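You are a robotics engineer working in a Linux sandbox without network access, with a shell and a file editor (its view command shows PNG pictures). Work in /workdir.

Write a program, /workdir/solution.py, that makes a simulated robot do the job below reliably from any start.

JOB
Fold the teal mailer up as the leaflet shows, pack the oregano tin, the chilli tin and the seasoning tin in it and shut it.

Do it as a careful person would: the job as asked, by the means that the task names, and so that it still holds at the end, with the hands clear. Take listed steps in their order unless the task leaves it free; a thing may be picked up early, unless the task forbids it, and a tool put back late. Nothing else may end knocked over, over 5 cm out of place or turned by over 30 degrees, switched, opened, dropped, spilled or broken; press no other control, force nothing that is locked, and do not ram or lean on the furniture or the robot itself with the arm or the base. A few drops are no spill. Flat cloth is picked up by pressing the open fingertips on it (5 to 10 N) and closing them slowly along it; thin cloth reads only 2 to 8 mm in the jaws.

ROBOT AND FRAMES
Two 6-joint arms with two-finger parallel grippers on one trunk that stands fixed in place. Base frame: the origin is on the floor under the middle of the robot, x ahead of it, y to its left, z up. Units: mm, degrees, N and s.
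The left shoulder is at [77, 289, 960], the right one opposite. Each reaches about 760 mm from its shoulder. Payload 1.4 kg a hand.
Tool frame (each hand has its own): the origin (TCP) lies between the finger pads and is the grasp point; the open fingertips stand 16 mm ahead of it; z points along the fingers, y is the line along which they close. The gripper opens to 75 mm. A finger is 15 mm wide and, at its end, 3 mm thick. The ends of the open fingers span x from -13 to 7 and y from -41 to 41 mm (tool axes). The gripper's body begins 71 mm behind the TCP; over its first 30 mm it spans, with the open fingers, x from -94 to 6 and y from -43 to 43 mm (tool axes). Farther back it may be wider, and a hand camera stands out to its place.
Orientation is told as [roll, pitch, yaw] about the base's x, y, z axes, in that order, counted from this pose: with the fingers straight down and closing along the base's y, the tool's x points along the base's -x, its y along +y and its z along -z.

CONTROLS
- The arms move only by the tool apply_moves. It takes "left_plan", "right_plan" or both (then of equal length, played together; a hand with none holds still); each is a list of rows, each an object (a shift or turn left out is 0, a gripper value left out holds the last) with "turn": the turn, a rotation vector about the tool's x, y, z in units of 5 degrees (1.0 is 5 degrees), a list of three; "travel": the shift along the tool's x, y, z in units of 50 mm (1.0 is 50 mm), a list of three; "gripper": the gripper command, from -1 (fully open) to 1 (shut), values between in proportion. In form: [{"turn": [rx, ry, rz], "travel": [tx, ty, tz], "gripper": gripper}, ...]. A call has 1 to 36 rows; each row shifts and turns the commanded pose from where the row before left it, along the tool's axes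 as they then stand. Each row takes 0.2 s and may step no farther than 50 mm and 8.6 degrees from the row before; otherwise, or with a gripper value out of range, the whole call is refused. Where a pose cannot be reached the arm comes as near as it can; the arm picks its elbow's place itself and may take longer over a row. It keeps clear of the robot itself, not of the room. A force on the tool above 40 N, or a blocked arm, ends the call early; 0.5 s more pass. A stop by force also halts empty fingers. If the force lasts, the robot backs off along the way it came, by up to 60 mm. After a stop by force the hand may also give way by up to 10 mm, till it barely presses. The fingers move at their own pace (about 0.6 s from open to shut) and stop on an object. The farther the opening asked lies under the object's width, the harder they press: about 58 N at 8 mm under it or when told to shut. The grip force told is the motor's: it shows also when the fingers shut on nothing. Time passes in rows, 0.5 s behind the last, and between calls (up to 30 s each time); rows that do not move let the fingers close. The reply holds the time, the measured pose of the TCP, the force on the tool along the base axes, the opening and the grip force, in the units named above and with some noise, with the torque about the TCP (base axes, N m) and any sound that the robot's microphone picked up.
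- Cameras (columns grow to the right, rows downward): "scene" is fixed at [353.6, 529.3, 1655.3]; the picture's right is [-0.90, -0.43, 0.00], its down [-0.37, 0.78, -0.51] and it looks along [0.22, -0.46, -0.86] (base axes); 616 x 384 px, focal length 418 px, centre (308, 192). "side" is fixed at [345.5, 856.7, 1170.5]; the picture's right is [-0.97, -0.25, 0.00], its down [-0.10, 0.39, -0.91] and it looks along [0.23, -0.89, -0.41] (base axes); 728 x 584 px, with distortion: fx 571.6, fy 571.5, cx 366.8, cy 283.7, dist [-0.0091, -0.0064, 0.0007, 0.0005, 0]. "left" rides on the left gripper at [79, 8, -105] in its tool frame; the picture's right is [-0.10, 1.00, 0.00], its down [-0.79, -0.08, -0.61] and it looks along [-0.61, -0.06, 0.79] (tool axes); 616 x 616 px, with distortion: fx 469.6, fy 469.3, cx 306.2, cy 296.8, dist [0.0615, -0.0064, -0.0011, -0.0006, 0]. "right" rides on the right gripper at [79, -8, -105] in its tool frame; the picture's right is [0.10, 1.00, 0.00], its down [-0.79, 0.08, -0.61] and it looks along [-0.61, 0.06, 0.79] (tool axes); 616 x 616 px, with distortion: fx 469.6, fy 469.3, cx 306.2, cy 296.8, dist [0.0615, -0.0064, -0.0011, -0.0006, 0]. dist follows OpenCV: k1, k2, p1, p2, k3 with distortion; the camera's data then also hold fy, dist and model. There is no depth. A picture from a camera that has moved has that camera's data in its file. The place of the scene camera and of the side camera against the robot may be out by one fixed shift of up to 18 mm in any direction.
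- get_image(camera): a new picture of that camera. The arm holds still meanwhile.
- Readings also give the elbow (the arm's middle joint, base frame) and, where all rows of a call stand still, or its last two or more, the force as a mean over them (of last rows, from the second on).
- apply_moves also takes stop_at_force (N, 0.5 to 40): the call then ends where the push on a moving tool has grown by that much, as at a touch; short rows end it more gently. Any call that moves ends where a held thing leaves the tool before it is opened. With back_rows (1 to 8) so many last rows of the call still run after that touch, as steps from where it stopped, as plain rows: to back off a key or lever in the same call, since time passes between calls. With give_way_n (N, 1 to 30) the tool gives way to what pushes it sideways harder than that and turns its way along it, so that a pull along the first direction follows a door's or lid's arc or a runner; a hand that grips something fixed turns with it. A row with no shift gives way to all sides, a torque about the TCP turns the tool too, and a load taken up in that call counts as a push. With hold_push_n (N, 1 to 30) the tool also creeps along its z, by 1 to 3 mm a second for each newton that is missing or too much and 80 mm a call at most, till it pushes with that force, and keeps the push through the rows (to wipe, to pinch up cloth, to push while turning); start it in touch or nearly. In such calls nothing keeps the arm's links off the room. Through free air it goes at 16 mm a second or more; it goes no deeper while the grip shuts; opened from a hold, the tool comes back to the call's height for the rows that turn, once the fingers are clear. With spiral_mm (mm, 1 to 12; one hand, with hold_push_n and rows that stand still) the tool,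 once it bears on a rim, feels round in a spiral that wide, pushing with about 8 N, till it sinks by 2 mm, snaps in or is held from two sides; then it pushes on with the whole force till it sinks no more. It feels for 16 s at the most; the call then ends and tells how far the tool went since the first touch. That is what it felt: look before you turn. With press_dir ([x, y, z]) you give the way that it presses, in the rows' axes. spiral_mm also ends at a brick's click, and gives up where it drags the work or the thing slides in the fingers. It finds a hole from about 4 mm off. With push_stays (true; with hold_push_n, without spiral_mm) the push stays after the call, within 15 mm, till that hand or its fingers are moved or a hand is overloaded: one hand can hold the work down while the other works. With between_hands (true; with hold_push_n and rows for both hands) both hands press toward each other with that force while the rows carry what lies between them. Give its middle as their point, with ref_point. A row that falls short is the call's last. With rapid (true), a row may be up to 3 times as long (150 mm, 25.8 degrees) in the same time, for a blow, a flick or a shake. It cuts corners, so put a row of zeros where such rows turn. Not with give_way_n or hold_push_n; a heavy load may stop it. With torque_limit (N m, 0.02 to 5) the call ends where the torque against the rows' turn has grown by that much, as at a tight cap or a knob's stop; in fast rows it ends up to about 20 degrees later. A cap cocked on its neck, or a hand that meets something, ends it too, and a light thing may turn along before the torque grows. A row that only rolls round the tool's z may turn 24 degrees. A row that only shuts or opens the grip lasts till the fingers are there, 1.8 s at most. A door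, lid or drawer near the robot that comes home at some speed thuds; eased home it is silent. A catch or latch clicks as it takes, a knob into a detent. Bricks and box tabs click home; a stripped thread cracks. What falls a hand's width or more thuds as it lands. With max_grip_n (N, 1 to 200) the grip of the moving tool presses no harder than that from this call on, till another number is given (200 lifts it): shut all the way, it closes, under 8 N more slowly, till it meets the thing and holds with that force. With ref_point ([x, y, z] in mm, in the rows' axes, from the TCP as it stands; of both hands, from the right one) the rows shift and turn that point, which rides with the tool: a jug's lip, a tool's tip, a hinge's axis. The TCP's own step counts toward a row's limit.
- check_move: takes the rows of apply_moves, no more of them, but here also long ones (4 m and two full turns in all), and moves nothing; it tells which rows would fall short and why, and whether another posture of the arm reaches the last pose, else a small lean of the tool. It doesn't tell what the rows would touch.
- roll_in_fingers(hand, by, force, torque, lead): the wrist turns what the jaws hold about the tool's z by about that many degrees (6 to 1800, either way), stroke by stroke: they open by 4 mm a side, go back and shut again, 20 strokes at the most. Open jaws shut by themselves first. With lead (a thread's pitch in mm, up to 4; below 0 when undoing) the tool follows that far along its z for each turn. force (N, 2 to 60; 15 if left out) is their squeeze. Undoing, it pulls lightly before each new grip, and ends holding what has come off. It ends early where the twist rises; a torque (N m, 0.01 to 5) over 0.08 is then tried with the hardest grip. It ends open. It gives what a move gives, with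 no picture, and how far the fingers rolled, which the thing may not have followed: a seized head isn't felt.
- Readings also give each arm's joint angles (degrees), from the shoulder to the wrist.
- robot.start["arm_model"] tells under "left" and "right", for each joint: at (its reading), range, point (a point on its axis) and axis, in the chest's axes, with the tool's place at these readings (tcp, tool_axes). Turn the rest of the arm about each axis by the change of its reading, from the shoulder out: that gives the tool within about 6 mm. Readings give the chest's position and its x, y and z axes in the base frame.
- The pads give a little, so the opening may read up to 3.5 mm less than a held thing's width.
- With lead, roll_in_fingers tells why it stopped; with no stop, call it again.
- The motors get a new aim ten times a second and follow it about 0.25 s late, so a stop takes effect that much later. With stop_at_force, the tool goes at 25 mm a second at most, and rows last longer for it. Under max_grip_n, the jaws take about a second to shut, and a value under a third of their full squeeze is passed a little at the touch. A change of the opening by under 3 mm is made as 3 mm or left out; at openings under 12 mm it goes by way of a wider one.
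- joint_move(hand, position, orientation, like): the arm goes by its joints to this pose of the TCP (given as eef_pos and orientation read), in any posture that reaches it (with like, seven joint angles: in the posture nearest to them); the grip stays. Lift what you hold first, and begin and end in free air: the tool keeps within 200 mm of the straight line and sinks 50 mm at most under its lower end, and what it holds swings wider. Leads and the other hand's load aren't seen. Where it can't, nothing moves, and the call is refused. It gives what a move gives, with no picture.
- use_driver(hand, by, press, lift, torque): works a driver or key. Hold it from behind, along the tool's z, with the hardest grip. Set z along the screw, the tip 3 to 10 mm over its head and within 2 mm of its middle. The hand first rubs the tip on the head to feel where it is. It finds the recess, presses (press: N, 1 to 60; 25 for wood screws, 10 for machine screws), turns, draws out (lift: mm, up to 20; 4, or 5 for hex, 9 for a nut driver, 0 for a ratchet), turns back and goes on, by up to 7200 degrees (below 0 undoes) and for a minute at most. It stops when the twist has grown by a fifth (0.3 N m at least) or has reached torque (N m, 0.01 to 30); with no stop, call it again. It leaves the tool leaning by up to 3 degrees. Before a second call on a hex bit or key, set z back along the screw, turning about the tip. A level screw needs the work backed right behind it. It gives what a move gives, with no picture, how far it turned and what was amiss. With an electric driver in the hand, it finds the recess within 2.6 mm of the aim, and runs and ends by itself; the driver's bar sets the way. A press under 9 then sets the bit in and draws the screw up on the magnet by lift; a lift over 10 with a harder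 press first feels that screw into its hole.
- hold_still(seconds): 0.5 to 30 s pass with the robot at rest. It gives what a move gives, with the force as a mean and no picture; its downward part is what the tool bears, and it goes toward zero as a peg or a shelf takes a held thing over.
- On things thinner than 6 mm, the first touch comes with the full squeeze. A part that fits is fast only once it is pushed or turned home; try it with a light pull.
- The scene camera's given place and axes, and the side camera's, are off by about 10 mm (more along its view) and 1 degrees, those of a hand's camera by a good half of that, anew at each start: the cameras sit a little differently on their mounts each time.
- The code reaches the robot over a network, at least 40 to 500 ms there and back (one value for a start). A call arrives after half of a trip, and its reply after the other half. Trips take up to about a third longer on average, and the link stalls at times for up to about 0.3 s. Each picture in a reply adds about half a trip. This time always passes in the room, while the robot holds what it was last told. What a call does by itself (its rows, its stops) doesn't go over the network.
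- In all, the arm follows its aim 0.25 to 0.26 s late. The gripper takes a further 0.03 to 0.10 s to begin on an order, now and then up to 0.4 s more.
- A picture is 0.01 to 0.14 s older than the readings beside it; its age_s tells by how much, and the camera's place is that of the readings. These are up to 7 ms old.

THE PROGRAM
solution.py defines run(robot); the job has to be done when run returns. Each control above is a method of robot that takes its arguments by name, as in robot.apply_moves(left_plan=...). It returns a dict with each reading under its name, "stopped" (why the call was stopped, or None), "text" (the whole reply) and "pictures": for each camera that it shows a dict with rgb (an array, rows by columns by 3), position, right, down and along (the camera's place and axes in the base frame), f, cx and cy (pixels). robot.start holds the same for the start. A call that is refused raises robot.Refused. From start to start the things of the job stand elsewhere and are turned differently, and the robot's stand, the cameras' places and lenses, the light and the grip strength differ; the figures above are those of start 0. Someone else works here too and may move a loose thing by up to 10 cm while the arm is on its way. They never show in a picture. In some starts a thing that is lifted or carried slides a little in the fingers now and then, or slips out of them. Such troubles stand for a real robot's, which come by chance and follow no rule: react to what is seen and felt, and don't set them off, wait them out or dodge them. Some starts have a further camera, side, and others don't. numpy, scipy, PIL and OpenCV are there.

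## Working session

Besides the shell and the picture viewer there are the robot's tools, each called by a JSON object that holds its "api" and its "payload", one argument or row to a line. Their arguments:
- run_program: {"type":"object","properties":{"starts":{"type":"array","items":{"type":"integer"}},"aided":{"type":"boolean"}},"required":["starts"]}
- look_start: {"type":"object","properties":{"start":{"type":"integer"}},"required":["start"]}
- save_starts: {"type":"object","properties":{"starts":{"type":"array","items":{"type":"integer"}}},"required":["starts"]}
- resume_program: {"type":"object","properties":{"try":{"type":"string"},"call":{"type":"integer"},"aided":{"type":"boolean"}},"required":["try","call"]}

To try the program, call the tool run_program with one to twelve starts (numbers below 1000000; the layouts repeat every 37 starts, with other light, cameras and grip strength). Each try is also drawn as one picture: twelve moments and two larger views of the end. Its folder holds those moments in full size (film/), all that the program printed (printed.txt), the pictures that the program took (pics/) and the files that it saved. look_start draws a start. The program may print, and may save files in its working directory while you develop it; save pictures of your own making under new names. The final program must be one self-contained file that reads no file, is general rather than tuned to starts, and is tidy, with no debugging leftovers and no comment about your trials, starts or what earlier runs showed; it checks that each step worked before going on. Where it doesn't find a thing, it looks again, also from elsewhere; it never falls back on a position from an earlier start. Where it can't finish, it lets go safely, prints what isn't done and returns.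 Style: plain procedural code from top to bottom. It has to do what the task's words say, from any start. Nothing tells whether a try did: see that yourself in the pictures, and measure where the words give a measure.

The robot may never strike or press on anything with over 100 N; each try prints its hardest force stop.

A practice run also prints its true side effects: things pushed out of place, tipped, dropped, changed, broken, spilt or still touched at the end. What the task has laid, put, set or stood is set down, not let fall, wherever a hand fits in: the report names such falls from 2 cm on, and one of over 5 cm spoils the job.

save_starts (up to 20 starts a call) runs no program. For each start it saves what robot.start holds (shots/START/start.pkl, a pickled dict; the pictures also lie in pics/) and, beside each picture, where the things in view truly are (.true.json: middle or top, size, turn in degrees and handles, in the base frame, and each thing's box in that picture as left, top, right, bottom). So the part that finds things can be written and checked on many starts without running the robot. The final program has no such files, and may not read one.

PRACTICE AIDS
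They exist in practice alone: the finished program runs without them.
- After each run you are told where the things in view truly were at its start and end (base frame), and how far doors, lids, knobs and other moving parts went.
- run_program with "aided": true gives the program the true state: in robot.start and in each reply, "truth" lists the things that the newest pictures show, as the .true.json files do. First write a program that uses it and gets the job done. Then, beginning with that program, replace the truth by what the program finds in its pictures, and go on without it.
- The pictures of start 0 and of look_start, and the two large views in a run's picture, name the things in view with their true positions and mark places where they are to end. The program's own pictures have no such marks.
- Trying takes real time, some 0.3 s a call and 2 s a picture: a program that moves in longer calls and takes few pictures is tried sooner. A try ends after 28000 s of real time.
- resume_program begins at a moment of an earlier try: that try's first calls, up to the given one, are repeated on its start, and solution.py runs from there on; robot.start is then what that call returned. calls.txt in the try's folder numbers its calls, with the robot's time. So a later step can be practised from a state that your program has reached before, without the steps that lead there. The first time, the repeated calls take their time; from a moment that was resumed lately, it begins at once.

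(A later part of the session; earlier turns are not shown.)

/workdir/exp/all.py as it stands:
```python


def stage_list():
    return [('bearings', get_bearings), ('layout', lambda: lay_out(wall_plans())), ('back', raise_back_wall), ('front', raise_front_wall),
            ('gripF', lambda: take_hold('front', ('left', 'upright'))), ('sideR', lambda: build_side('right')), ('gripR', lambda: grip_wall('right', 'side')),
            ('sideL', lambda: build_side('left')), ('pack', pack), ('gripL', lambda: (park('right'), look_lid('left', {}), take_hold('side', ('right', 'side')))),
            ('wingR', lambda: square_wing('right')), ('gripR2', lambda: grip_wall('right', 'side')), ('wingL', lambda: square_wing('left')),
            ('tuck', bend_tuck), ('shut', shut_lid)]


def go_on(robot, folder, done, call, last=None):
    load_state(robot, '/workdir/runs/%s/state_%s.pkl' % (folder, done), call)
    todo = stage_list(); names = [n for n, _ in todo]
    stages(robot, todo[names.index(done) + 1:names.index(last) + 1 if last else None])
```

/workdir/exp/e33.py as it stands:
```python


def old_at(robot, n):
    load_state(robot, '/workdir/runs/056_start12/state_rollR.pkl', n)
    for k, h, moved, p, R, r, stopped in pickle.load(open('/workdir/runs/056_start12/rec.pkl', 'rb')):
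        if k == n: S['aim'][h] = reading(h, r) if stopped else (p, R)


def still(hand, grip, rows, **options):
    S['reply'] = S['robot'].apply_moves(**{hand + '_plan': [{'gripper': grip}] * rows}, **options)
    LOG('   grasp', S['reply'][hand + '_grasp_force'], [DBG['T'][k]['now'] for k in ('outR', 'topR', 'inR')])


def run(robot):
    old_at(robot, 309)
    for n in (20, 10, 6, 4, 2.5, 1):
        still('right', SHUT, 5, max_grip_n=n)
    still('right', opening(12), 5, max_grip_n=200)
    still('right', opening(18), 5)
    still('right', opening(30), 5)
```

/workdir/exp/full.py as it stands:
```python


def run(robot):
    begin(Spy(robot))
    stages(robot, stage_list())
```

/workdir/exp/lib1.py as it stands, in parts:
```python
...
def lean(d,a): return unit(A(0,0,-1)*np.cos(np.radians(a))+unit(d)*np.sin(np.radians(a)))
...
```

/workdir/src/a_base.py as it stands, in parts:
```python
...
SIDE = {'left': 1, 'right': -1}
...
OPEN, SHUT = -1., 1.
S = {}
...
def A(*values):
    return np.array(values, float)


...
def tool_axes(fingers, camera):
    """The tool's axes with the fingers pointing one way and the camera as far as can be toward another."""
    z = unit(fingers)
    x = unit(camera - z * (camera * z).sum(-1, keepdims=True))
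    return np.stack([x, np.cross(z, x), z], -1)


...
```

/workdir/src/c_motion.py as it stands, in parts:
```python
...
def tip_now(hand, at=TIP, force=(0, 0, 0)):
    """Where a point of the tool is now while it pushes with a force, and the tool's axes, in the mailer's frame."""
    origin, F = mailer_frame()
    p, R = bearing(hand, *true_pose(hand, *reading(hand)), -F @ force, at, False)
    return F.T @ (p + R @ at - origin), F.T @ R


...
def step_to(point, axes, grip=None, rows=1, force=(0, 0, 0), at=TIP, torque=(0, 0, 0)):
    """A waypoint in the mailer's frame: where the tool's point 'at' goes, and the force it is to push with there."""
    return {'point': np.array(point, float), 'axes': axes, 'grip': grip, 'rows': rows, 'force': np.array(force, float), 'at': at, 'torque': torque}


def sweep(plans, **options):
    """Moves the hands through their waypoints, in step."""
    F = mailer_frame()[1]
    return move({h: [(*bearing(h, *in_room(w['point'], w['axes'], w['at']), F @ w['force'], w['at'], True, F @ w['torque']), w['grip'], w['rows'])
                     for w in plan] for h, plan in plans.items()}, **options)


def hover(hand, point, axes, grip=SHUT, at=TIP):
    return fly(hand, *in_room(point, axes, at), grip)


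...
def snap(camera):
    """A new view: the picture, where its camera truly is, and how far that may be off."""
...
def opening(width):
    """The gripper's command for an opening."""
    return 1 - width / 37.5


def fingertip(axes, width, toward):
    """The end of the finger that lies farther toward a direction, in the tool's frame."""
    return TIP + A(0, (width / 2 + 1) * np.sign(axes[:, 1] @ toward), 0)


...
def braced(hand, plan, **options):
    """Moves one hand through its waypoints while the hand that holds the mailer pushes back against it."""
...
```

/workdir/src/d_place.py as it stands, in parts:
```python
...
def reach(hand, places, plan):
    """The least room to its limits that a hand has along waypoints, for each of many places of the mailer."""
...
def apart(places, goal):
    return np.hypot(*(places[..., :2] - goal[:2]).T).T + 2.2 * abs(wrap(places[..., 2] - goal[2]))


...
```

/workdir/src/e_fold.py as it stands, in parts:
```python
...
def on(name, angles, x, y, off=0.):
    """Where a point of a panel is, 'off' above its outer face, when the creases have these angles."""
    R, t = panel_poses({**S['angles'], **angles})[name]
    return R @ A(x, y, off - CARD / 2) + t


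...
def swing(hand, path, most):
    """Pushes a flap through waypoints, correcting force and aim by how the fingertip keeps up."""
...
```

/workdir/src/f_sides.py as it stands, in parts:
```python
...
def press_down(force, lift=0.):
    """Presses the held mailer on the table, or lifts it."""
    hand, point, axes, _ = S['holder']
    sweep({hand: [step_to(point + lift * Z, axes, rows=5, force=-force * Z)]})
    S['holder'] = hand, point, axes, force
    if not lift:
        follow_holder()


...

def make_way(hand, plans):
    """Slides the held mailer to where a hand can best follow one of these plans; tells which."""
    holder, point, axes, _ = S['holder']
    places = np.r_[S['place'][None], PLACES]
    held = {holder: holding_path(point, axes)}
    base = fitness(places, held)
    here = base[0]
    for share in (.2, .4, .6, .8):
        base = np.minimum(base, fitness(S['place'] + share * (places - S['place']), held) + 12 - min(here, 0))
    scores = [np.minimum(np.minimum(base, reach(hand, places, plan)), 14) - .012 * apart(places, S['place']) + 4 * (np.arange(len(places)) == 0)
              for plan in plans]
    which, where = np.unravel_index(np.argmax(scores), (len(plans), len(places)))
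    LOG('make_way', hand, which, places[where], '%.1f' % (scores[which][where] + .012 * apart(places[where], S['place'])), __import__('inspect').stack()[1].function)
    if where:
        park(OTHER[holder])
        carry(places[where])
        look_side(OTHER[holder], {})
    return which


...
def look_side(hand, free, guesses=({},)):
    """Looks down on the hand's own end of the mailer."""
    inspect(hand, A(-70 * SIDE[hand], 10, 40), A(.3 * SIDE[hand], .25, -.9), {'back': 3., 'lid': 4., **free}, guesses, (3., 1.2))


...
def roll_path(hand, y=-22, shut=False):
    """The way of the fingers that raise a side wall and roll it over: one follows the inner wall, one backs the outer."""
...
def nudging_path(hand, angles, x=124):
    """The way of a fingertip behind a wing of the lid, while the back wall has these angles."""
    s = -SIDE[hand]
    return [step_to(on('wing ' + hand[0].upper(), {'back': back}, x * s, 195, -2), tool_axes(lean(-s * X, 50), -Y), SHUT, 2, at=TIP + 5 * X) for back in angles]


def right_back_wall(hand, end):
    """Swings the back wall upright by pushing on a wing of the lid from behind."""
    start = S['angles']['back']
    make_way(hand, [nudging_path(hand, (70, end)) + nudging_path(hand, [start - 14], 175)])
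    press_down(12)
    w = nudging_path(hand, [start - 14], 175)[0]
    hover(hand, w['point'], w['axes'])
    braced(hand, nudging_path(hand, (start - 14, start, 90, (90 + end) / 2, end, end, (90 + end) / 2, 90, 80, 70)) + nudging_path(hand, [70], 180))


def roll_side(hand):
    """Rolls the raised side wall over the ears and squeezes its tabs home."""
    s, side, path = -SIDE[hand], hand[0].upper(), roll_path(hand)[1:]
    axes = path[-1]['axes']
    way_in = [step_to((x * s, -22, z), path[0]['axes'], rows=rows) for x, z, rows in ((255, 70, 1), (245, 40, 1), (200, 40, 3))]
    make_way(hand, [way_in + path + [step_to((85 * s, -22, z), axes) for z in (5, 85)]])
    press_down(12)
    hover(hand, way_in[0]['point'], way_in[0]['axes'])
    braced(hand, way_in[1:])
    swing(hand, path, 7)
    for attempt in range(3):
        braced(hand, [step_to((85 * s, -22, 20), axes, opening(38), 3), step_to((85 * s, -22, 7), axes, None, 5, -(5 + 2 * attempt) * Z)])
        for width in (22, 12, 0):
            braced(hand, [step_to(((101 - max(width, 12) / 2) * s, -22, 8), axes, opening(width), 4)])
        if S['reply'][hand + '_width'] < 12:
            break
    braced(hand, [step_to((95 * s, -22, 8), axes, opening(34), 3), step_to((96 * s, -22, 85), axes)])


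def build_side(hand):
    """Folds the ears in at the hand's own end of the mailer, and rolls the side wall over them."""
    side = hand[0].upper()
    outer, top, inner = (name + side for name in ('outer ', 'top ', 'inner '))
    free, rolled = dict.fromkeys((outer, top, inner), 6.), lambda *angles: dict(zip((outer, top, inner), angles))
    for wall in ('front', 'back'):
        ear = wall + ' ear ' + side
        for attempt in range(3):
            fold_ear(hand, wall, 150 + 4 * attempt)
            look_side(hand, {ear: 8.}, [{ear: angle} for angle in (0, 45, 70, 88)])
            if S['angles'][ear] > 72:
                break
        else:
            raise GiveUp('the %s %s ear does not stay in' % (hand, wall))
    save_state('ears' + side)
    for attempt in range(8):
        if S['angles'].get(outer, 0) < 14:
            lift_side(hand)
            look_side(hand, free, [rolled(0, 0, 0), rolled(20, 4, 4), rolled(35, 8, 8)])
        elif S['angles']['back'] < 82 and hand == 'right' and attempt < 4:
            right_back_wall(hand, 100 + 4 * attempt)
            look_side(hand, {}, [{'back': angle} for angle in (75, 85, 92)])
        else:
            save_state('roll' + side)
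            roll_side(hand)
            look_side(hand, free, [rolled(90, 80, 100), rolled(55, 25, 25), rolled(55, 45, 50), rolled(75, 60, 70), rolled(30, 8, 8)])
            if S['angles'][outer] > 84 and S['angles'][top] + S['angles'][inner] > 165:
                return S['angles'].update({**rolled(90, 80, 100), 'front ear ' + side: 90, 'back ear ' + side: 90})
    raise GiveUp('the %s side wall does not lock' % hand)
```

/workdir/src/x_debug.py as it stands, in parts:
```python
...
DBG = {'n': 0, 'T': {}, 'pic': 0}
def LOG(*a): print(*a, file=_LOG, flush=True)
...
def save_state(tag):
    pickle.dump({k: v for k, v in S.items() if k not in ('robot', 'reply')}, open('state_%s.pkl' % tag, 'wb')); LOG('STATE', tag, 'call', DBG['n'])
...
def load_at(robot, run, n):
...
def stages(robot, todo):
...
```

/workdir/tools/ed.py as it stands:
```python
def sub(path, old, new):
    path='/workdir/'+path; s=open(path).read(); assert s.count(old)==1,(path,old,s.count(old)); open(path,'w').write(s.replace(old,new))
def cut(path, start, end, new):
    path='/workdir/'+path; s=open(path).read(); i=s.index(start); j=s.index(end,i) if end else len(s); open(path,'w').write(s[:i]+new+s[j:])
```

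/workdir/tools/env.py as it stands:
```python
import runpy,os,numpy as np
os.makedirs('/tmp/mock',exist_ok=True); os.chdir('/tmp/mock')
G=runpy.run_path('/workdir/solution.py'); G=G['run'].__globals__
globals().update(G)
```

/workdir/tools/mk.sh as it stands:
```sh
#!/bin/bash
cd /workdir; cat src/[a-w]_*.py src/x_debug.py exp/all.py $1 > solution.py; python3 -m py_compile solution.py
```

```bash
cd /workdir; sed 's/|.*topR[=~][0-9]*//' runs/057*/log.txt | cut -c1-200
```

```text
#310 t800 R[ 93.4 -23.4   7.6] F[-0.  0. -0.] w8.9  
   grasp 21.9 [90.0, 69.3, 110.7]
#311 t802 R[ 93.5 -23.    7.7] F[-2.  2.  0.] w8.9  
   grasp 11.7 [90.0, 69.3, 110.7]
#312 t804 R[ 93.4 -23.2   7.7] F[-1.  0.  0.] w9.2  
   grasp 5.5 [90.0, 69.3, 110.7]
#313 t806 R[ 93.4 -23.2   7.7] F[-1.  1. -0.] w9.2  
   grasp 6.1 [90.0, 69.3, 110.7]
#314 t808 R[ 93.4 -23.2   7.7] F[-1.  1. -0.] w9.2  
   grasp 5.2 [90.0, 69.3, 110.7]
#315 t810 R[ 93.7 -23.8   7.4] F[ 6. -6. -0.] w9.2  
   grasp 5.1 [90.0, 69.4, 110.6]
#316 t812 R[ 92.8 -22.9   7.6] F[-0.  1.  0.] w10.8  
   grasp 3.5 [89.9, 69.4, 108.9]
#317 t814 R[ 94.  -23.6   6.1] F[ 0. -0. -0.] w17.8  
   grasp 0.6 [89.7, 69.5, 106.6]
#318 t816 R[ 94.  -23.6   6.1] F[ 1. -1.  0.] w30.0  
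   grasp 0.3 [89.2, 71.7, 98.7]
```

```bash
cd /workdir && python3 - <<'E'
exec(open('/workdir/tools/ed.py').read())
cut('exp/e33.py', '    for n in (20', None, '''    still('right', opening(24), 8)
    for w in (14, 11, 10.5, 10, 9.5, 9):
        still('right', opening(w), 5)
    still('right', opening(30), 10)
''')
E
tools/mk.sh exp/e33.py
```

```text
(no output)
```

{"api": "resume_program", "payload": {
  "try": "056_start12",
  "call": 309,
  "aided": true
}}

```text
start 12: the program ran to its end; ended at 813 s after 8 calls; force stops 0; side effects: gift front is still touched; gift right inner is still touched; picture: runs/058_start12/film.png
truly, at the start (base frame, mm): teal mailer middle [379.0, 58.0, 741.0], turned -66.0 degrees; oregano tin middle [316.0, -319.0, 753.0], turned -66.0 degrees; teal mailer inside top [383.0, 60.0, 743.0], turned -66.0 degrees; chilli tin middle [390.0, -296.0, 753.0], turned -83.0 degrees; seasoning tin middle [465.0, -273.0, 753.0], turned -69.0 degrees; teal mailer front wall middle [297.0, 21.0, 741.0], turned to 0.0 degrees (shut 90.0, open 0.0); teal mailer left front ear middle [248.0, 132.0, 741.0], turned to -0.0 degrees (shut 90.0, open 0.0); teal mailer left outer wall middle [326.0, 177.0, 741.0], turned to -0.0 degrees (shut 90.0, open 0.0); teal mailer right front ear middle [348.0, -89.0, 741.0], turned to -0.0 degrees (shut 90.0, open 0.0); teal mailer left wall top middle [312.0, 209.0, 741.0], turned to 0.0 degrees (shut 90.0, open 0.0); narrow packing tray middle [390.0, -296.0, 745.0], turned -73.0 degrees; teal mailer right outer wall middle [433.0, -60.0, 741.0], turned to -0.0 degrees (shut 90.0, open 0.0); teal mailer back wall middle [462.0, 96.0, 741.0], turned to -0.0 degrees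 (shut 90.0, open 0.0); teal mailer left inner wall middle [297.0, 240.0, 741.0], turned to 0.0 degrees (shut 90.0, open 0.0); teal mailer left back ear middle [411.0, 206.0, 741.0], turned to 0.0 degrees (shut 90.0, open 0.0); teal mailer right wall top middle [447.0, -92.0, 741.0], turned to 0.0 degrees (shut 90.0, open 0.0)
truly, at the end (base frame, mm): teal mailer middle [452.0, 102.0, 742.0], turned -103.0 degrees; oregano tin middle [315.0, -319.0, 753.0], turned -66.0 degrees; teal mailer inside top [455.0, 101.0, 743.0], turned -103.0 degrees; chilli tin middle [390.0, -297.0, 753.0], turned -83.0 degrees; seasoning tin middle [464.0, -274.0, 753.0], turned -69.0 degrees; teal mailer right front ear middle [399.0, 16.0, 772.0], turned to 89.5 degrees (shut 90.0, open 0.0); teal mailer right outer wall middle [430.0, 6.0, 773.0], turned to 89.2 degrees (shut 90.0, open 0.0); teal mailer right inner wall middle [433.0, 17.0, 777.0], turned to 99.1 degrees (shut 90.0, open 0.0); teal mailer right wall top middle [431.0, 8.0, 806.0], turned to 70.1 degrees (shut 90.0, open 0.0); teal mailer left front ear middle [416.0, 234.0, 772.0], turned to -10.8 degrees (shut 90.0, open 0.0); teal mailer right back ear middle [467.0, 1.0, 775.0], turned to 89.4 degrees (shut 90.0, open 0.0); teal mailer front wall middle [394.0, 115.0, 773.0], turned to 90.0 degrees (shut 90.0, open 0.0); teal mailer left outer wall middle [480.0, 229.0, 742.0], turned to 0.4 degrees (shut 90.0, open 0.0); teal mailer left wall top middle [488.0, 263.0, 742.0], turned to -0.0 degrees (shut 90.0, open 0.0); teal mailer back wall middle [513.0, 88.0, 773.0], turned to 82.9 degrees (shut 90.0, open 0.0); teal mailer left back ear middle [545.0, 205.0, 771.0], turned to -13.0 degrees (shut 90.0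, open 0.0)
truly, parts that move: teal mailer front wall turns from 90 (shut) to 0 (open) degrees: 0 at the start, 0 to 90.1 on the way, 90 at the end; teal mailer left front ear turns from 90 (shut) to 0 (open) degrees: -0 at the start, -10.8 to -0 on the way, -10.8 at the end; teal mailer left outer wall turns from 90 (shut) to 0 (open) degrees: -0 at the start, -0 to 0.4 on the way, 0.4 at the end; teal mailer right front ear turns from 90 (shut) to 0 (open) degrees: -0 at the start, -0 to 89.6 on the way, 89.5 at the end; teal mailer left wall top turns from 90 (shut) to 0 (open) degrees: 0 at the start, 0 to 0 on the way, -0 at the end; teal mailer right outer wall turns from 90 (shut) to 0 (open) degrees: -0 at the start, -0 to 90 on the way, 89.2 at the end; teal mailer back wall turns from 90 (shut) to 0 (open) degrees: -0 at the start, -0 to 82.9 on the way, 82.9 at the end; teal mailer left inner wall turns from 90 (shut) to 0 (open) degrees: 0 at the start, 0 to 0 on the way, 0 at the end
```

```bash
cd /workdir; sed 's/|.*topR[=~][0-9]*//' runs/058*/log.txt | cut -c1-200
```

```text
#310 t801 R[ 93.4 -23.4   7.6] F[-0.  0. -1.] w24.6  
   grasp 0.3 [89.4, 70.4, 102.1]
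#311 t803 R[ 91.4 -23.1   7.8] F[-2.  1.  1.] w13.0  stopped in row 3 (right hand): the held thing left the tool; the commanded pose is now the measured one
   grasp 4.6 [89.7, 69.6, 106.6]
#312 t804 R[ 93.1 -22.6   7.6] F[-1.  1. -1.] w13.2  stopped in row 2 (right hand): the held thing left the tool; the commanded pose is now the measured one
   grasp 1.4 [89.9, 69.4, 109.0]
#313 t805 R[ 93.3 -22.6   7.4] F[ 1. -1.  0.] w9.2  stopped in row 2 (right hand): the held thing left the tool; the commanded pose is now the measured one
   grasp 6.8 [90.0, 69.5, 110.5]
#314 t807 R[ 92.9 -22.4   7.3] F[0. 0. 0.] w10.5  
   grasp 2.2 [89.9, 69.3, 109.5]
#315 t808 R[ 93.2 -22.4   7.2] F[-0. -0. -1.] w8.9  stopped in row 2 (right hand): the held thing left the tool; the commanded pose is now the measured one
   grasp 20.0 [90.0, 69.5, 110.5]
#316 t810 R[ 92.9 -22.4   7.3] F[ 1. -1.  0.] w10.3  stopped in row 2 (right hand): the held thing left the tool; the commanded pose is now the measured one
   grasp 4.6 [89.9, 69.3, 109.5]
#317 t813 R[ 92.4 -22.1   7.8] F[ 1. -1.  0.] w30.0  
   grasp 0.3 [89.2, 70.1, 99.1]
```

```bash
cd /workdir && ls runs/058_start12/film runs/058_start12/pics; python3 -c "
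import cv2;print(cv2.imread('runs/058_start12/film.png').shape)"; sed 's/.*| //' runs/058*/log.txt | grep M | cut -c1-130 | head -3;  grep '^#26[6-9]\|^#27[0-4]' runs/040_start12/log.txt | sed 's/beL[=~][-0-9]* //g; s/feL[=~][-0-9]* //g; s/  */ /g; s/lid[=~]-[0-9]* //; s/M\[.*\] y-[0-9]* //' | cut -c1-200
```

```text
runs/058_start12/film:
00_797s.png
01_797s.png
02_797s.png
03_797s.png
04_797s.png
05_797s.png
06_813s.png
07_813s.png
08_813s.png
09_813s.png
10_813s.png
11_813s.png
(1000, 1280, 3)
M[451 101 742] y-103 t0 back=83 beL=-13 beR=89 feL=-11 feR=90 front=90 inR=102 outR=89 topR=70 
M[451 101 742] y-103 t0 back=83 beL=-13 beR=90 feL=-11 feR=90 front=90 inR=107 outR=90 topR=70 stopped in row 3 (right hand): the 
M[451 102 742] y-103 t0 back=83 beL=-13 beR=90 feL=-11 feR=90 front=90 inR=109 outR=90 topR=69 stopped in row 2 (right hand): the 
#266 t513 L[-64.3 -62.3 38.8] F[ 1. -2. 11.] w3 R[ 79.3 -20.6 17.5] F[ 2. -2. 3.] w36 | t0 back=85 beR=89 feR=90 front=90 inR=56 outR=89 topR=93 
#267 pic ('side',) t0 back=85 beR=89 feR=90 front=90 inR=56 outR=89 topR=93
#268 t516 L[-64.4 -62.2 38.8] F[-0. -1. 13.] w3 R[ 85.4 -19.9 15.8] F[-2. 1. 3.] w23 | t0 back=85 beR=89 feR=90 front=90 inR=72 outR=89 topR=92 
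#269 pic ('side',) t0 back=85 beR=89 feR=90 front=90 inR=72 outR=89 topR=91
#270 t519 L[-63.2 -61.8 41.1] F[0. 0. 1.] w3 R[ 90.1 -20.2 13. ] F[ 1. 0. -1.] w19 | t0 back=83 beR=90 feR=90 front=90 inR=102 outR=90 topR=78 stopped in row 3 (right hand): the held thing left the to
#271 pic ('side',) t0 back=83 beR=90 feR=90 front=90 inR=102 outR=90 topR=78
#272 t521 L[-64.5 -62.1 38. ] F[ 1. -1. 15.] w3 R[ 92. -21.2 7.4] F[-3. 2. -0.] w12 | t0 back=83 beR=90 feR=90 front=90 inR=101 outR=90 topR=78 
#273 pic ('side',) t0 back=83 beR=90 feR=90 front=90 inR=101 outR=90 topR=78
#274 t524 L[-64.3 -62.1 38.1] F[-0. -0. 14.] w3 R[ 92.1 -21.4 7.5] F[-4. 2. 0.] w9 | t0 back=83 beR=90 feR=90 front=90 inR=102 outR=90 topR=78 ls: cannot access 'runs/058_start12/pics': No such file or directory
```

```bash
cd /workdir && python3 - <<'E'
exec(open('/workdir/tools/ed.py').read())
cut('exp/e33.py', "    still('right', opening(24), 8)", None, '''    axes = roll_path('right')[-1]['axes']
    def go(z, grip, rows, down=0, **k):
        sweep({'right': [step_to((93.5, -22, z), axes, grip, rows, -down * Z)]}, **k)
        LOG('   grasp', S['reply']['right_grasp_force'], [DBG['T'][k]['now'] for k in ('outR', 'topR', 'inR', 'back')])
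    go(8, opening(16), 3); go(28, opening(16), 4)
    go(28, SHUT, 6, max_grip_n=7)
    for z in (22, 16, 10): go(z, SHUT, 4, 10)
    go(8, SHUT, 4, 20)
    go(8, opening(30), 8, max_grip_n=200)
    cv2.imwrite('a.png', snap('right')[0]['rgb'][..., ::-1]); cv2.imwrite('b.png', snap('left')[0]['rgb'][..., ::-1])
''')
E
tools/mk.sh exp/e33.py
```

```text
(no output)
```

{"api": "resume_program", "payload": {
  "try": "056_start12",
  "call": 309,
  "aided": true
}}

```text
start 12: the program ran to its end; ended at 815 s after 10 calls; force stops 0; side effects: gift front is still touched; picture: runs/059_start12/film.png
truly, at the start (base frame, mm): teal mailer middle [379.0, 58.0, 741.0], turned -66.0 degrees; oregano tin middle [316.0, -319.0, 753.0], turned -66.0 degrees; teal mailer inside top [383.0, 60.0, 743.0], turned -66.0 degrees; chilli tin middle [390.0, -296.0, 753.0], turned -83.0 degrees; seasoning tin middle [465.0, -273.0, 753.0], turned -69.0 degrees; teal mailer front wall middle [297.0, 21.0, 741.0], turned to 0.0 degrees (shut 90.0, open 0.0); teal mailer left front ear middle [248.0, 132.0, 741.0], turned to -0.0 degrees (shut 90.0, open 0.0); teal mailer left outer wall middle [326.0, 177.0, 741.0], turned to -0.0 degrees (shut 90.0, open 0.0); teal mailer right front ear middle [348.0, -89.0, 741.0], turned to -0.0 degrees (shut 90.0, open 0.0); teal mailer left wall top middle [312.0, 209.0, 741.0], turned to 0.0 degrees (shut 90.0, open 0.0); narrow packing tray middle [390.0, -296.0, 745.0], turned -73.0 degrees; teal mailer right outer wall middle [433.0, -60.0, 741.0], turned to -0.0 degrees (shut 90.0, open 0.0); teal mailer back wall middle [462.0, 96.0, 741.0], turned to -0.0 degrees (shut 90.0, open 0.0); teal mailer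 left inner wall middle [297.0, 240.0, 741.0], turned to 0.0 degrees (shut 90.0, open 0.0); teal mailer left back ear middle [411.0, 206.0, 741.0], turned to 0.0 degrees (shut 90.0, open 0.0); teal mailer right wall top middle [447.0, -92.0, 741.0], turned to 0.0 degrees (shut 90.0, open 0.0)
truly, at the end (base frame, mm): teal mailer middle [452.0, 101.0, 742.0], turned -103.0 degrees; oregano tin middle [315.0, -319.0, 753.0], turned -66.0 degrees; teal mailer inside top [456.0, 101.0, 743.0], turned -103.0 degrees; chilli tin middle [390.0, -297.0, 753.0], turned -83.0 degrees; seasoning tin middle [464.0, -274.0, 753.0], turned -69.0 degrees; teal mailer right front ear middle [400.0, 16.0, 772.0], turned to 89.6 degrees (shut 90.0, open 0.0); teal mailer right outer wall middle [431.0, 5.0, 773.0], turned to 89.8 degrees (shut 90.0, open 0.0); teal mailer right inner wall middle [433.0, 12.0, 776.0], turned to 107.1 degrees (shut 90.0, open 0.0); teal mailer right wall top middle [432.0, 9.0, 806.0], turned to 72.0 degrees (shut 90.0, open 0.0); teal mailer left front ear middle [416.0, 233.0, 772.0], turned to -10.8 degrees (shut 90.0, open 0.0); teal mailer right back ear middle [467.0, 1.0, 775.0], turned to 89.5 degrees (shut 90.0, open 0.0); teal mailer front wall middle [395.0, 114.0, 773.0], turned to 89.8 degrees (shut 90.0, open 0.0); teal mailer left outer wall middle [481.0, 228.0, 742.0], turned to 0.6 degrees (shut 90.0, open 0.0); teal mailer left wall top middle [488.0, 262.0, 742.0], turned to -0.0 degrees (shut 90.0, open 0.0); teal mailer back wall middle [514.0, 88.0, 773.0], turned to 83.0 degrees (shut 90.0, open 0.0); teal mailer left back ear middle [545.0, 204.0, 771.0], turned to -13.0 degrees (shut 90.0, open 0.0)
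truly, parts that move: teal mailer front wall turns from 90 (shut) to 0 (open) degrees: 0 at the start, 0 to 90.1 on the way, 89.8 at the end; teal mailer left front ear turns from 90 (shut) to 0 (open) degrees: -0 at the start, -10.8 to -0 on the way, -10.8 at the end; teal mailer left outer wall turns from 90 (shut) to 0 (open) degrees: -0 at the start, -0 to 0.6 on the way, 0.6 at the end; teal mailer right front ear turns from 90 (shut) to 0 (open) degrees: -0 at the start, -0 to 89.6 on the way, 89.6 at the end; teal mailer left wall top turns from 90 (shut) to 0 (open) degrees: 0 at the start, 0 to 0 on the way, -0 at the end; teal mailer right outer wall turns from 90 (shut) to 0 (open) degrees: -0 at the start, -0 to 90 on the way, 89.8 at the end; teal mailer back wall turns from 90 (shut) to 0 (open) degrees: -0 at the start, -0 to 83 on the way, 83 at the end; teal mailer left inner wall turns from 90 (shut) to 0 (open) degrees: 0 at the start, 0 to 0 on the way, 0 at the end
```

```bash
cd /workdir; sed 's/|.*topR[=~][0-9]*//' runs/059*/log.txt | cut -c1-200; python3 -c "
import cv2,numpy as np; cv2.imwrite('view/a.png',np.hstack([cv2.imread('runs/059_start12/%s.png'%k)[:450] for k in 'ab']))"
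```

```text
#310 t800 R[ 92.8 -23.1   7.9] F[ 0. -1. -0.] w16.5  
   grasp 0.0 [89.7, 69.8, 106.2, 82.8]
#311 t802 R[ 92.5 -22.5  22.3] F[ 1. -2. -1.] w16.5  
   grasp 0.0 [89.6, 69.8, 106.1, 82.8]
#312 t804 R[ 93.1 -22.3  22.1] F[-1.  0.  0.] w10.0  
   grasp 4.0 [90.0, 69.1, 109.6, 82.8]
#313 t806 R[ 94.1 -22.3  17.9] F[ 2. -2.  8.] w8.6  
   grasp 33.3 [90.0, 71.9, 108.3, 83.0]
#314 t808 R[ 94.1 -21.8  17.7] F[-4.  3. 11.] w8.6  
   grasp 32.4 [90.0, 71.9, 108.3, 83.0]
#315 t809 R[ 93.9 -21.8  17.2] F[-1.  1. 13.] w8.6  
   grasp 33.0 [90.0, 71.9, 108.3, 83.0]
#316 t811 R[ 93.7 -23.2  14.8] F[ 1. -0. 24.] w8.6  
   grasp 32.6 [89.9, 71.9, 108.2, 83.0]
#317 t813 R[ 95.2 -21.2   7.4] F[-2.  3. -1.] w29.7  
   grasp 0.0 [89.8, 71.9, 107.2, 83.0]
```

View /workdir/view/a.png

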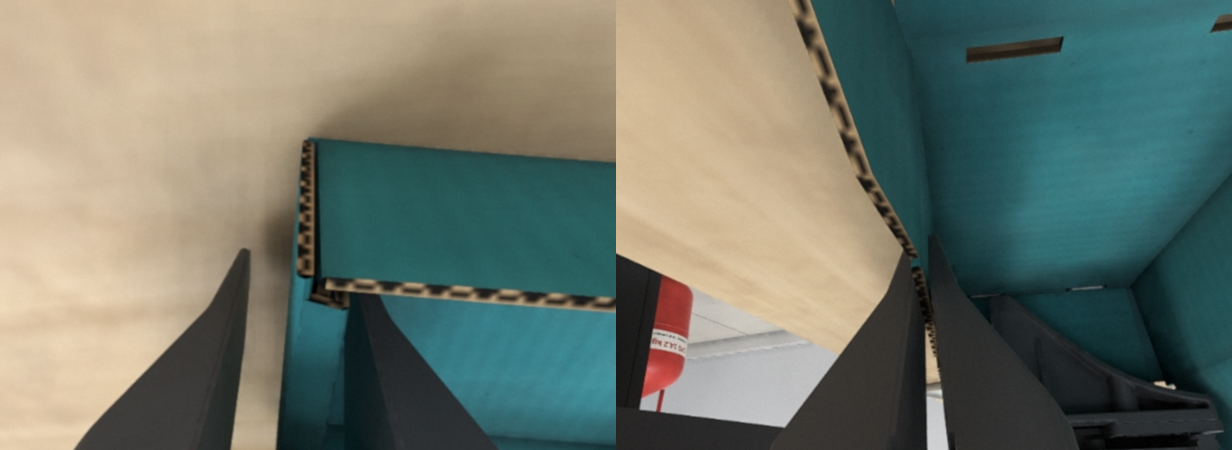

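```bash
cd /workdir && F='s/be[LR][=~][-0-9]* //g; s/fe[LR][=~][-0-9]* //g; s/  */ /g'; awk '/^#274 look/,/^#289 look/' runs/056_start12/log.txt | sed "$F" | cut -c1-190; grep -n -B3 'force' runs/056_start12/log.txt | sed "$F" | cut -c1-290; grep '   fly' runs/056_start12/log.txt | grep -v 'lack [0-2] ' | cut -c1-150
```

```text
#274 look 304/364 m539 [ 0.5 1.4 -0.2] sd [1.1 0.8 0.2] back=71(0.5) lid=-17(0.8) | M[474 129 741] y-103 t0 back=72 front=90 lid~-19 outR~33
#275 t725 L[-61.2 -58.3 40.4] F[ 1. -1. 12.] w3 | M[474 129 742] y-103 t0 back=72 front=90 lid~-19 outR~33 
#276 t728 R[179.8 148.7 100.5] F[-1. 6. 0.] w0 | M[474 129 742] y-103 t0 back=72 front=90 lid~-19 outR~33 
#277 t734 L[-60.9 -58.9 40.6] F[-2. -2. 16.] w3 R[186.2 130.4 112. ] F[-2. 8. -0.] w0 | M[474 129 742] y-103 t0 back=86 front=90 lid~-19 outR~33 
#278 t738 R[143.6 -24.2 197. ] F[ 5. -6. -2.] w0 | M[474 129 742] y-103 t0 back=86 front=90 lid=-15 outR~33 
#280 t742 R[123.3 21.9 206.1] F[ 6. -11. -2.] w0 | M[474 129 742] y-103 t0 back=86 front=90 lid=-15 outR~33 
#281 look 182/292 m456 [ 2. -1. -0.1] sd [1.1 1. 0.2] back=85(0.6) lid=-13(0.9) | M[474 129 742] y-103 t0 back=86 front=90 lid=-15 outR~33
STATE rollR call 281
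make_way right 0 [ 425. 105. -102.] 14.0 roll_side
#282 t751 R[560.8 -46.8 187.7] F[-1. 3. 2.] w0 | M[474 129 742] y-103 t0 back=86 front=90 lid=-15 outR~33 
#283 t753 L[-61.1 -57.6 43.5] F[-1. -1. -1.] w3 | M[474 129 742] y-103 t0 back=85 front=90 lid=-15 outR~33 
#284 t754 L[-27.9 -75.2 43.5] F[-1. 4. 1.] w3 | M[451 101 741] y-103 t0 back=82 front=88 lid=-17 outR~33 
#285 t756 L[-65.9 -49.7 42.5] F[-1. 2. 7.] w3 | M[451 101 742] y-103 t0 back=82 front=88 lid=-17 outR~33 
#286 t761 R[149. -24.3 224.1] F[ 3. -6. -3.] w0 | M[451 101 741] y-103 t0 back=82 front=89 lid=-17 outR~33 
#288 t765 R[125. 19.8 214.4] F[ 2. -6. -2.] w0 | M[451 101 741] y-103 t0 back=82 front=89 lid~-17 outR~33 
#289 look 230/356 m402 [-1.2 0.7 0.2] sd [1.1 0.9 0.2] back=80(0.5) lid=-14(0.8) | M[451 101 741] y-103 t0 back=82 front=89 lid~-17 outR~33
155-#253 t674 R[262.4 -26.5 71.3] F[-1. 3. 1.] w0 | M[476 150 741] y-97 t0 back=72 front=89 lid~-19 
156-#254 t676 L[-61.2 -56.4 68.8] F[ 0. -0. -1.] w3 | M[475 150 755] y-97 t11 back=72 front=79 lid~-19 
157-#255 t678 R[221.5 -27.7 7. ] F[ 2. 2. -1.] w0 | M[475 152 754] y-97 t11 back=72 front=79 lid~-19 
158:#256 t680 L[-62.5 -59.2 43.3] F[ 1. -5. 2.] w3 | M[473 153 742] y-97 t0 back=72 front=91 inR=2 lid~-19 outR=4 topR=2 stopped in row 5 (left hand): the force on the tool passed its limit at 40 N (the readings are from after the stop); the commanded pose is now the measured one
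```

```bash
cd /workdir && cat > /tmp/p.py <<'E'
exec(open('/workdir/tools/ed.py').read())
f = 'src/f_sides.py'
sub(f, "    sweep({hand: [step_to(point + lift * Z, axes, rows=5, force=-force * Z)]})", "    sweep({hand: [step_to(point + lift * Z, axes, rows=4, force=-press * Z) for press in (min(force, before), force)]})")
sub(f, '''    """Presses the held mailer on the table, or lifts it."""
    hand, point, axes, _ = S['holder']''', '''    """Presses the held mailer on the table, or lifts it."""
    hand, point, axes, before = S['holder']''')
sub(f, '''def make_way(hand, plans):
    """Slides the held mailer to where a hand can best follow one of these plans; tells which."""''', '''def make_way(hand, plans, then=()):
    """Slides the held mailer to where a hand can best follow one of these plans and, if it can be, the next; tells which."""''')
sub(f, '''    scores = [np.minimum(np.minimum(base, reach(hand, places, plan)), 14) - .012 * apart(places, S['place']) + 4 * (np.arange(len(places)) == 0)
              for plan in plans]''', '''    liking = 4 * (np.arange(len(places)) == 0) - .012 * apart(places, S['place']) + .6 * np.clip(reach(hand, places, then), 0, 12)
    scores = [np.minimum(np.minimum(base, reach(hand, places, plan)), 14) + liking for plan in plans]''')
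sub(f, "nudging_path(hand, [start - 14], 175)])\n    press_down", "nudging_path(hand, [start - 14], 175)], sum(rolling_plans(hand), []))\n    press_down")
cut(f, 'def roll_side(hand):', 'def build_side(', '''def rolling_plans(hand):
    """The way to a side wall, the way that rolls it over, and its end.  A wall that has curled is first raised by its top."""
    s, side, path = -SIDE[hand], hand[0].upper(), roll_path(hand)[1:]
    way_in = [step_to((x * s, -22, z), path[0]['axes'], SHUT, rows) for x, z, rows in ((255, 70, 1), (245, 40, 1), (200, 40, 3))]
    if S['angles'].get('top ' + side, 0) + S['angles'].get('inner ' + side, 0) > 70:
        axes, start = tool_axes(lean(s * X, 20), -Y), S['angles']['outer ' + side]
        step = lambda outer, aside, force=0.: step_to(on('outer ' + side, {'outer ' + side: outer}, 161 * s, -22) + A(s, 0, 1) * aside, axes, opening(72), 3,
                                                      -s * force * X, fingertip(axes, 70, s * X))
        way_in = [step(start, (12, 0, z)) for z in (50, -9)]
        path = [step(outer, (3, 0, -9), outer / 25) for outer in np.linspace(start, 90, 5)] + path[-4:]
    return way_in, path, [step_to((85 * s, -22, z), path[-1]['axes']) for z in (5, 85)]


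def roll_side(hand):
    """Rolls the raised side wall over the ears, squeezes its tabs over their slots and strokes them in."""
    s, (way_in, path, end) = -SIDE[hand], rolling_plans(hand)
    at = lambda x, z, width, rows, down=0: step_to((x * s, -22, z), path[-1]['axes'], opening(width), rows, -down * Z)
    make_way(hand, [way_in + path + end])
    press_down(12)
    hover(hand, way_in[0]['point'], way_in[0]['axes'], way_in[0]['grip'], way_in[0]['at'])
    braced(hand, way_in[1:])
    swing(hand, path, 7)
    for attempt in range(3):
        braced(hand, [at(85, 20, 38, 3), at(85, 7, 38, 5, 3 + 3 * attempt)])
        if tip_now(hand)[0][2] > 35:
            break
        for width in (22, 12, 0):
            braced(hand, [at(101 - max(width, 12) / 2, 8, width, 4)])
        if S['reply'][hand + '_width'] < 12:
            x = s * tip_now(hand)[0][0]
            for _ in range(2):
                braced(hand, [at(x, 8, 18, 2), at(x, 28, 18, 4), at(x, 28, 10, 4)])
                braced(hand, [at(x, 8, 10, 8, 4)])
            break
    braced(hand, [at(95, max(tip_now(hand)[0][2], 8), 34, 3), at(96, 85, 34, 1)])


def seat_tabs(hand):
    """Presses on the top of a rolled side wall till its tabs are home."""
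    axes, point = roll_path(hand)[-1]['axes'], A(-93.5 * SIDE[hand], -10, 66)
    hover(hand, point + 25 * Z, axes)
    braced(hand, [step_to(point + height * Z, axes, rows=4, force=-force * Z) for height, force in ((0, 0), (0, 16), (0, 16), (0, 0), (25, 0))])


''')
sub(f, "elif S['angles']['back'] < 82 and hand == 'right' and attempt < 4:\n            right_back_wall(hand, 100 + 4 * attempt)", "elif S['angles']['back'] < 84.5 and nudges < 2:\n            nudges += 1\n            right_back_wall(hand, 100 + 5 * nudges)")
sub(f, "    save_state('ears' + side)\n    for attempt in range(8):", "    nudges = 0\n    for _ in range(10):")
sub(f, "            save_state('roll' + side)\n", "            nudges = 0\n")
sub(f, """                return S['angles'].update({**rolled(90, 80, 100), 'front ear ' + side: 90, 'back ear ' + side: 90})""", """                S['angles'].update({**rolled(90, 80, 100), 'front ear ' + side: 90, 'back ear ' + side: 90})
                return seat_tabs(hand)""")
# split the ears from the wall so that each can be resumed
sub(f, '''def build_side(hand):
    """Folds the ears in at the hand's own end of the mailer, and rolls the side wall over them."""
    side = hand[0].upper()
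    outer, top, inner = (name + side for name in ('outer ', 'top ', 'inner '))
    free, rolled = dict.fromkeys((outer, top, inner), 6.), lambda *angles: dict(zip((outer, top, inner), angles))
    for wall in ('front', 'back'):
        ear = wall + ' ear ' + side
''', '''def fold_ears(hand):
    """Folds in both ears at the hand's own end of the mailer."""
    for wall in ('front', 'back'):
        ear = wall + ' ear ' + hand[0].upper()
''')
sub(f, '''% (hand, wall))
    nudges = 0
''', '''% (hand, wall))


def build_side(hand):
    """Rolls the side wall at the hand's own end over the ears, with the back wall upright so that its ear stays under it."""
    side = hand[0].upper()
    outer, top, inner = (name + side for name in ('outer ', 'top ', 'inner '))
    free, rolled = dict.fromkeys((outer, top, inner), 6.), lambda *angles: dict(zip((outer, top, inner), angles))
    nudges = 0
''')
sub('exp/all.py', "('sideR', lambda", "('earsR', lambda: fold_ears('right')), ('sideR', lambda")
sub('exp/all.py', "('sideL', lambda", "('earsL', lambda: fold_ears('left')), ('sideL', lambda")
cut('exp/all.py', 'def go_on(', None, '''def go_on(robot, run, call, first, last='shut'):
    load_at(robot, run, call); from_stage(robot, first, last)


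def from_stage(robot, first, last='shut'):
    todo = stage_list(); names = [n for n, _ in todo]
    stages(robot, todo[names.index(first):names.index(last) + 1])
''')
cut('exp/e33.py', 'def run(robot):', None, '''def run(robot):
    old_at(robot, 309)
    S['angles'].update({'back': 82, 'outer R': 53, 'top R': 50, 'inner R': 55})
    axes = roll_path('right')[-1]['axes']
    braced('right', [step_to((95, -22, 8), axes, opening(34), 3), step_to((96, -22, 85), axes)])
    look_side('right', dict.fromkeys(('outer R', 'top R', 'inner R'), 6.))
    from_stage(robot, 'sideR')
''')
E
python3 /tmp/p.py; tools/mk.sh exp/full.py; OMP_NUM_THREADS=1 python3 tools/plan.py 12 | grep -v '^=' | tail -32 | cut -c1-150; tools/mk.sh exp/e33.py
```

```text
multiprocessing.pool.RemoteTraceback: 
"""
Traceback (most recent call last):
  File "/workdir/tools/plan.py", line 67, in one
    try: step()
         ~~~~^^
  File "/workdir/solution.py", line 1256, in raise_back_wall
    inspect('left', A(0, 130, 60), A(.6, -.1, -.8), free, sprung(goal) + [dict.fromkeys(goal, 3)])
    ~~~~~~~^^^^^^^^^^^^^^^^^^^^^^^^^^^^^^^^^^^^^^^^^^^^^^^^^^^^^^^^^^^^^^^^^^^^^^^^^^^^^^^^^^^^^^^
  File "/workdir/solution.py", line 817, in inspect
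    if len(views) > bool(free) and believe(views, free, guesses, slack):
                                   ~~~~~~~^^^^^^^^^^^^^^^^^^^^^^^^^^^^^
  File "/workdir/solution.py", line 792, in believe
    fit = best_fit(views, S['place'], guesses, free, slack)
  File "/workdir/solution.py", line 779, in best_fit
    matched = match_outline(views, place, guess, free)
  File "/workdir/solution.py", line 426, in match_outline
    best = min(({**best, name: best.get(name, 0) + way * step * size} for way in (0, -1, 1)),
  File "/workdir/solution.py", line 427, in <lambda>
    key=lambda angles: mismatch(views, place, angles) + 6 * strain(angles, guess, free))
                       ~~~~~~~~^^^^^^^^^^^^^^^^^^^^^^
  File "/workdir/solution.py", line 408, in mismatch
    for pic, eye, axes, _ in views:
        ^^^^^^^^^^^^^^^^^
TypeError: cannot unpack non-iterable NoneType object
"""

The above exception was the direct cause of the following exception:

Traceback (most recent call last):
  File "/workdir/tools/plan.py", line 72, in <module>
    for t in p.map(one,list(map(int,sys.argv[1:]))): print(t)
             ~~~~~^^^^^^^^^^^^^^^^^^^^^^^^^^^^^^^^^
TypeError: cannot unpack non-iterable NoneType object
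```

```bash
cd /workdir && sed -n 1,72p tools/plan.py | cut -c1-220
```

```text
"""usage: plan.py START... -- fast kinematic run of the stages after the layout, printing where make_way goes"""
import sys,pickle,collections,inspect as _i,io
from multiprocessing import Pool
exec(open('/workdir/tools/env.py').read().replace('globals().update(G)',''))
globals().update({k:v for k,v in G.items() if not k.startswith('__')})
from scipy.spatial.transform import Rotation as Rot
rooms=pickle.load(open('/workdir/an/rooms.pkl','rb')); L=pickle.load(open('/workdir/an/layouts.pkl','rb'))
def body(p,R):
    P=p+HAND_POINTS@R.T; return np.maximum(P[:,0]-168,800-P[:,2]).min()/2
def one(s):
    out=[]; st=pickle.load(open(f'/workdir/shots/{s}/start.pkl','rb')); T=L[s]; cur=['']
    class Robot:
        class Refused(Exception): pass
        def __init__(self): self.start=st; self.pose={h:reading(h,st) for h in HANDS}; self.w={h:75. for h in HANDS}; self.n=0; self.tins={n:np.array(T[n]['centre'][:2]) for n in TINS}; self.held=None
        def reply(self):
            r={'stopped':None,'text':'','time':0,'pictures':{}}
            for h,(p,R) in self.pose.items():
                r[h+'_eef_pos']=p.tolist(); r[h+'_orientation']=Rot.from_matrix(R@np.diag([-1.,1,-1])).as_euler('xyz',degrees=True).tolist(); r[h+'_force']=[0,0,0]; r[h+'_width']=self.w[h]
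            return r
        def apply_moves(self,left_plan=None,right_plan=None,**k):
            self.n+=1; fs=[]; f=sys._getframe()
            while f: fs.append(f.f_code.co_name); f=f.f_back
            for h,plan in (('left',left_plan),('right',right_plan)):
                if not plan: continue
                p,R=self.pose[h]; worst=(99,)
                for i,row in enumerate(plan):
                    t=np.array(row['travel'])*50; v=np.array(row['turn'])*5; assert np.linalg.norm(t)<=50 and np.linalg.norm(v)<=8.6
                    p=p+R@t; R=R@turn(v); q,m=inverse(h,p,R); worst=min(worst,(round(float(min(m,body(p,R)))),'body' if body(p,R)<m else q.round().tolist()),key=lambda a:a[0])
                    if 'gripper' in row:
                        self.w[h]=(1-row['gripper'])*37.5
                        if self.w[h]<1 and 'grip_wall' in fs and S['angles'].get('outer '+h[0].upper(),0)>80: self.w[h]=9
                if worst[0]<0: out.append('   !! %s %s %s'%(h,worst,'<'.join(n for n in fs[1:6] if n not in('move','sweep'))))
                self.pose[h]=(p,R)
            p,R=true_pose('right',*self.pose['right']); pad=p+R@PAD
            for n,c in self.tins.items():
                if self.held==n or (np.linalg.norm(pad[:2]-c)<8 and pad[2]<770 and 'pack' in fs):
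                    self.held=n if self.w['right']<50 else None
                    if self.held: self.w['right']=45; self.tins[n]=pad[:2]
            return self.reply()
        def hold_still(self,seconds): return self.reply()
    r=Robot(); begin(r); S['error']={h:ERROR_MEAN*0 for h in HANDS}; cnt=collections.Counter()
    def look(hand,free={},guesses=({},),slack=0):
        fs=[]; f=sys._getframe()
        while f: fs.append(f.f_code.co_name); f=f.f_back
        A_=S['angles']
        for n in free: A_.setdefault(n,0.)
        if 'prise' in fs: cnt['p']+=1; A_.update({'lid':5*cnt['p']-5.})
        elif 'tip_back' in fs: A_['floor']=10
        elif 'make_way' in fs: pass
        elif 'watch_lid' in fs: A_.update(guesses[-1])
        elif 'shut_lid' in fs and 'tuck_in' not in fs and 'look_lid' not in fs: A_.update(guesses[-1])
        elif 'build_side' in fs:
            if any(n.startswith('outer') for n in guesses[-1]): A_.update(guesses[0] if len(guesses)==5 else guesses[-1])
            if 'back' in guesses[-1]: A_['back']=86
        return True
    def spot_tin(view,name,near,reach): S['tins'][name]=r.tins[name].copy(); return True
    def log(*a):
        if a[0] in('make_way','grasp') or (a[0]=='   fly' and float(a[4][5:])>2): out.append(' '.join(map(str,a)))
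    nop=lambda *a,**k:None
    G.update(look=look,snap=nop,spot_tin=spot_tin,LOG=log,show=nop,save_state=nop,truth_line=lambda:'',follow_holder=lambda:S.update(rest=reading(S['holder'][0])),given=lambda p:np.zeros(3),
             swing=lambda hand,path,most:braced(hand,path))
    edge,taken,tall=rooms[s]; set_room(taken,tall); S.update(edge=edge,tins={n:c.copy() for n,c in r.tins.items()})
    m=T['teal mailer']; S['place']=A(*m['centre'][:2],m['yaw']); sc=fitness(PLACES,wall_plans()); S['place']=PLACES[np.argmax(np.minimum(sc,24)-.015*apart(PLACES,S['place']))]
    out.append('#### %d edge %d start %s'%(s,edge,S['place'])); park('left',SHUT); park('right',SHUT)
    for name,step in stage_list()[2:]:
        out.append('= '+name)
        try: step()
        except GiveUp as e: out.append('FAILED %r'%e); break
    return '\n'.join(out)+'\ncalls %d'%r.n
if __name__=='__main__':
    with Pool(min(2,len(sys.argv)-1)) as p:
        for t in p.map(one,list(map(int,sys.argv[1:]))): print(t)
```

```bash
cd /workdir && sed -i 's/G.update(look=look,/G.update(believe=look,/' tools/plan.py; tools/mk.sh exp/full.py; OMP_NUM_THREADS=1 python3 tools/plan.py 12 2>&1 | grep -v '^=' | tail -32 | cut -c1-150; tools/mk.sh exp/e33.py
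```

```text
#### 12 edge 242 start [395.  60. -11.]
make_way left 0 [455.  60. -11.] 21.2 take_hold
make_way right 1 [455.  60. -74.] 21.2 fold_ear
make_way right 0 [455.  45. -95.] 21.2 fold_ear
make_way right 0 [470. 150. -95.] 21.2 lift_side
make_way right 0 [425. 105. -95.] 21.2 right_back_wall
make_way right 0 [425. 105. -95.] 23.8 roll_side
make_way right 0 [425. 105. -95.] 25.2 grip_wall
make_way left 0 [425. 105. -95.] 25.2 fold_ear
make_way left 0 [410. 105. -88.] 21.2 fold_ear
make_way left 0 [410. 105. -88.] 22.0 lift_side
make_way left 0 [410. 105. -88.] 23.0 roll_side
make_way right 0 [410.  15. -88.] 21.2 pack
grasp oregano tin [ 316. -319.  757.] [138] [17] 12.0
grasp chilli tin [ 390. -296.  757.] [180] [17] 12.0
grasp seasoning tin [ 465. -273.  757.] [186] [17] 12.0
make_way right 1 [410.  15. -95.] 21.2 crease_flap
make_way right 0 [410.  15. -95.] 25.2 fold_wing
make_way right 0 [410.  15. -95.] 25.2 grip_wall
make_way left 1 [410.  15. -88.] 21.2 crease_flap
make_way left 0 [410.  15. -88.] 22.1 fold_wing
make_way left 1 [410.  15. -74.] 21.2 crease_flap
make_way left 0 [380.  45. -67.] 21.2 shut_lid
calls 310
```

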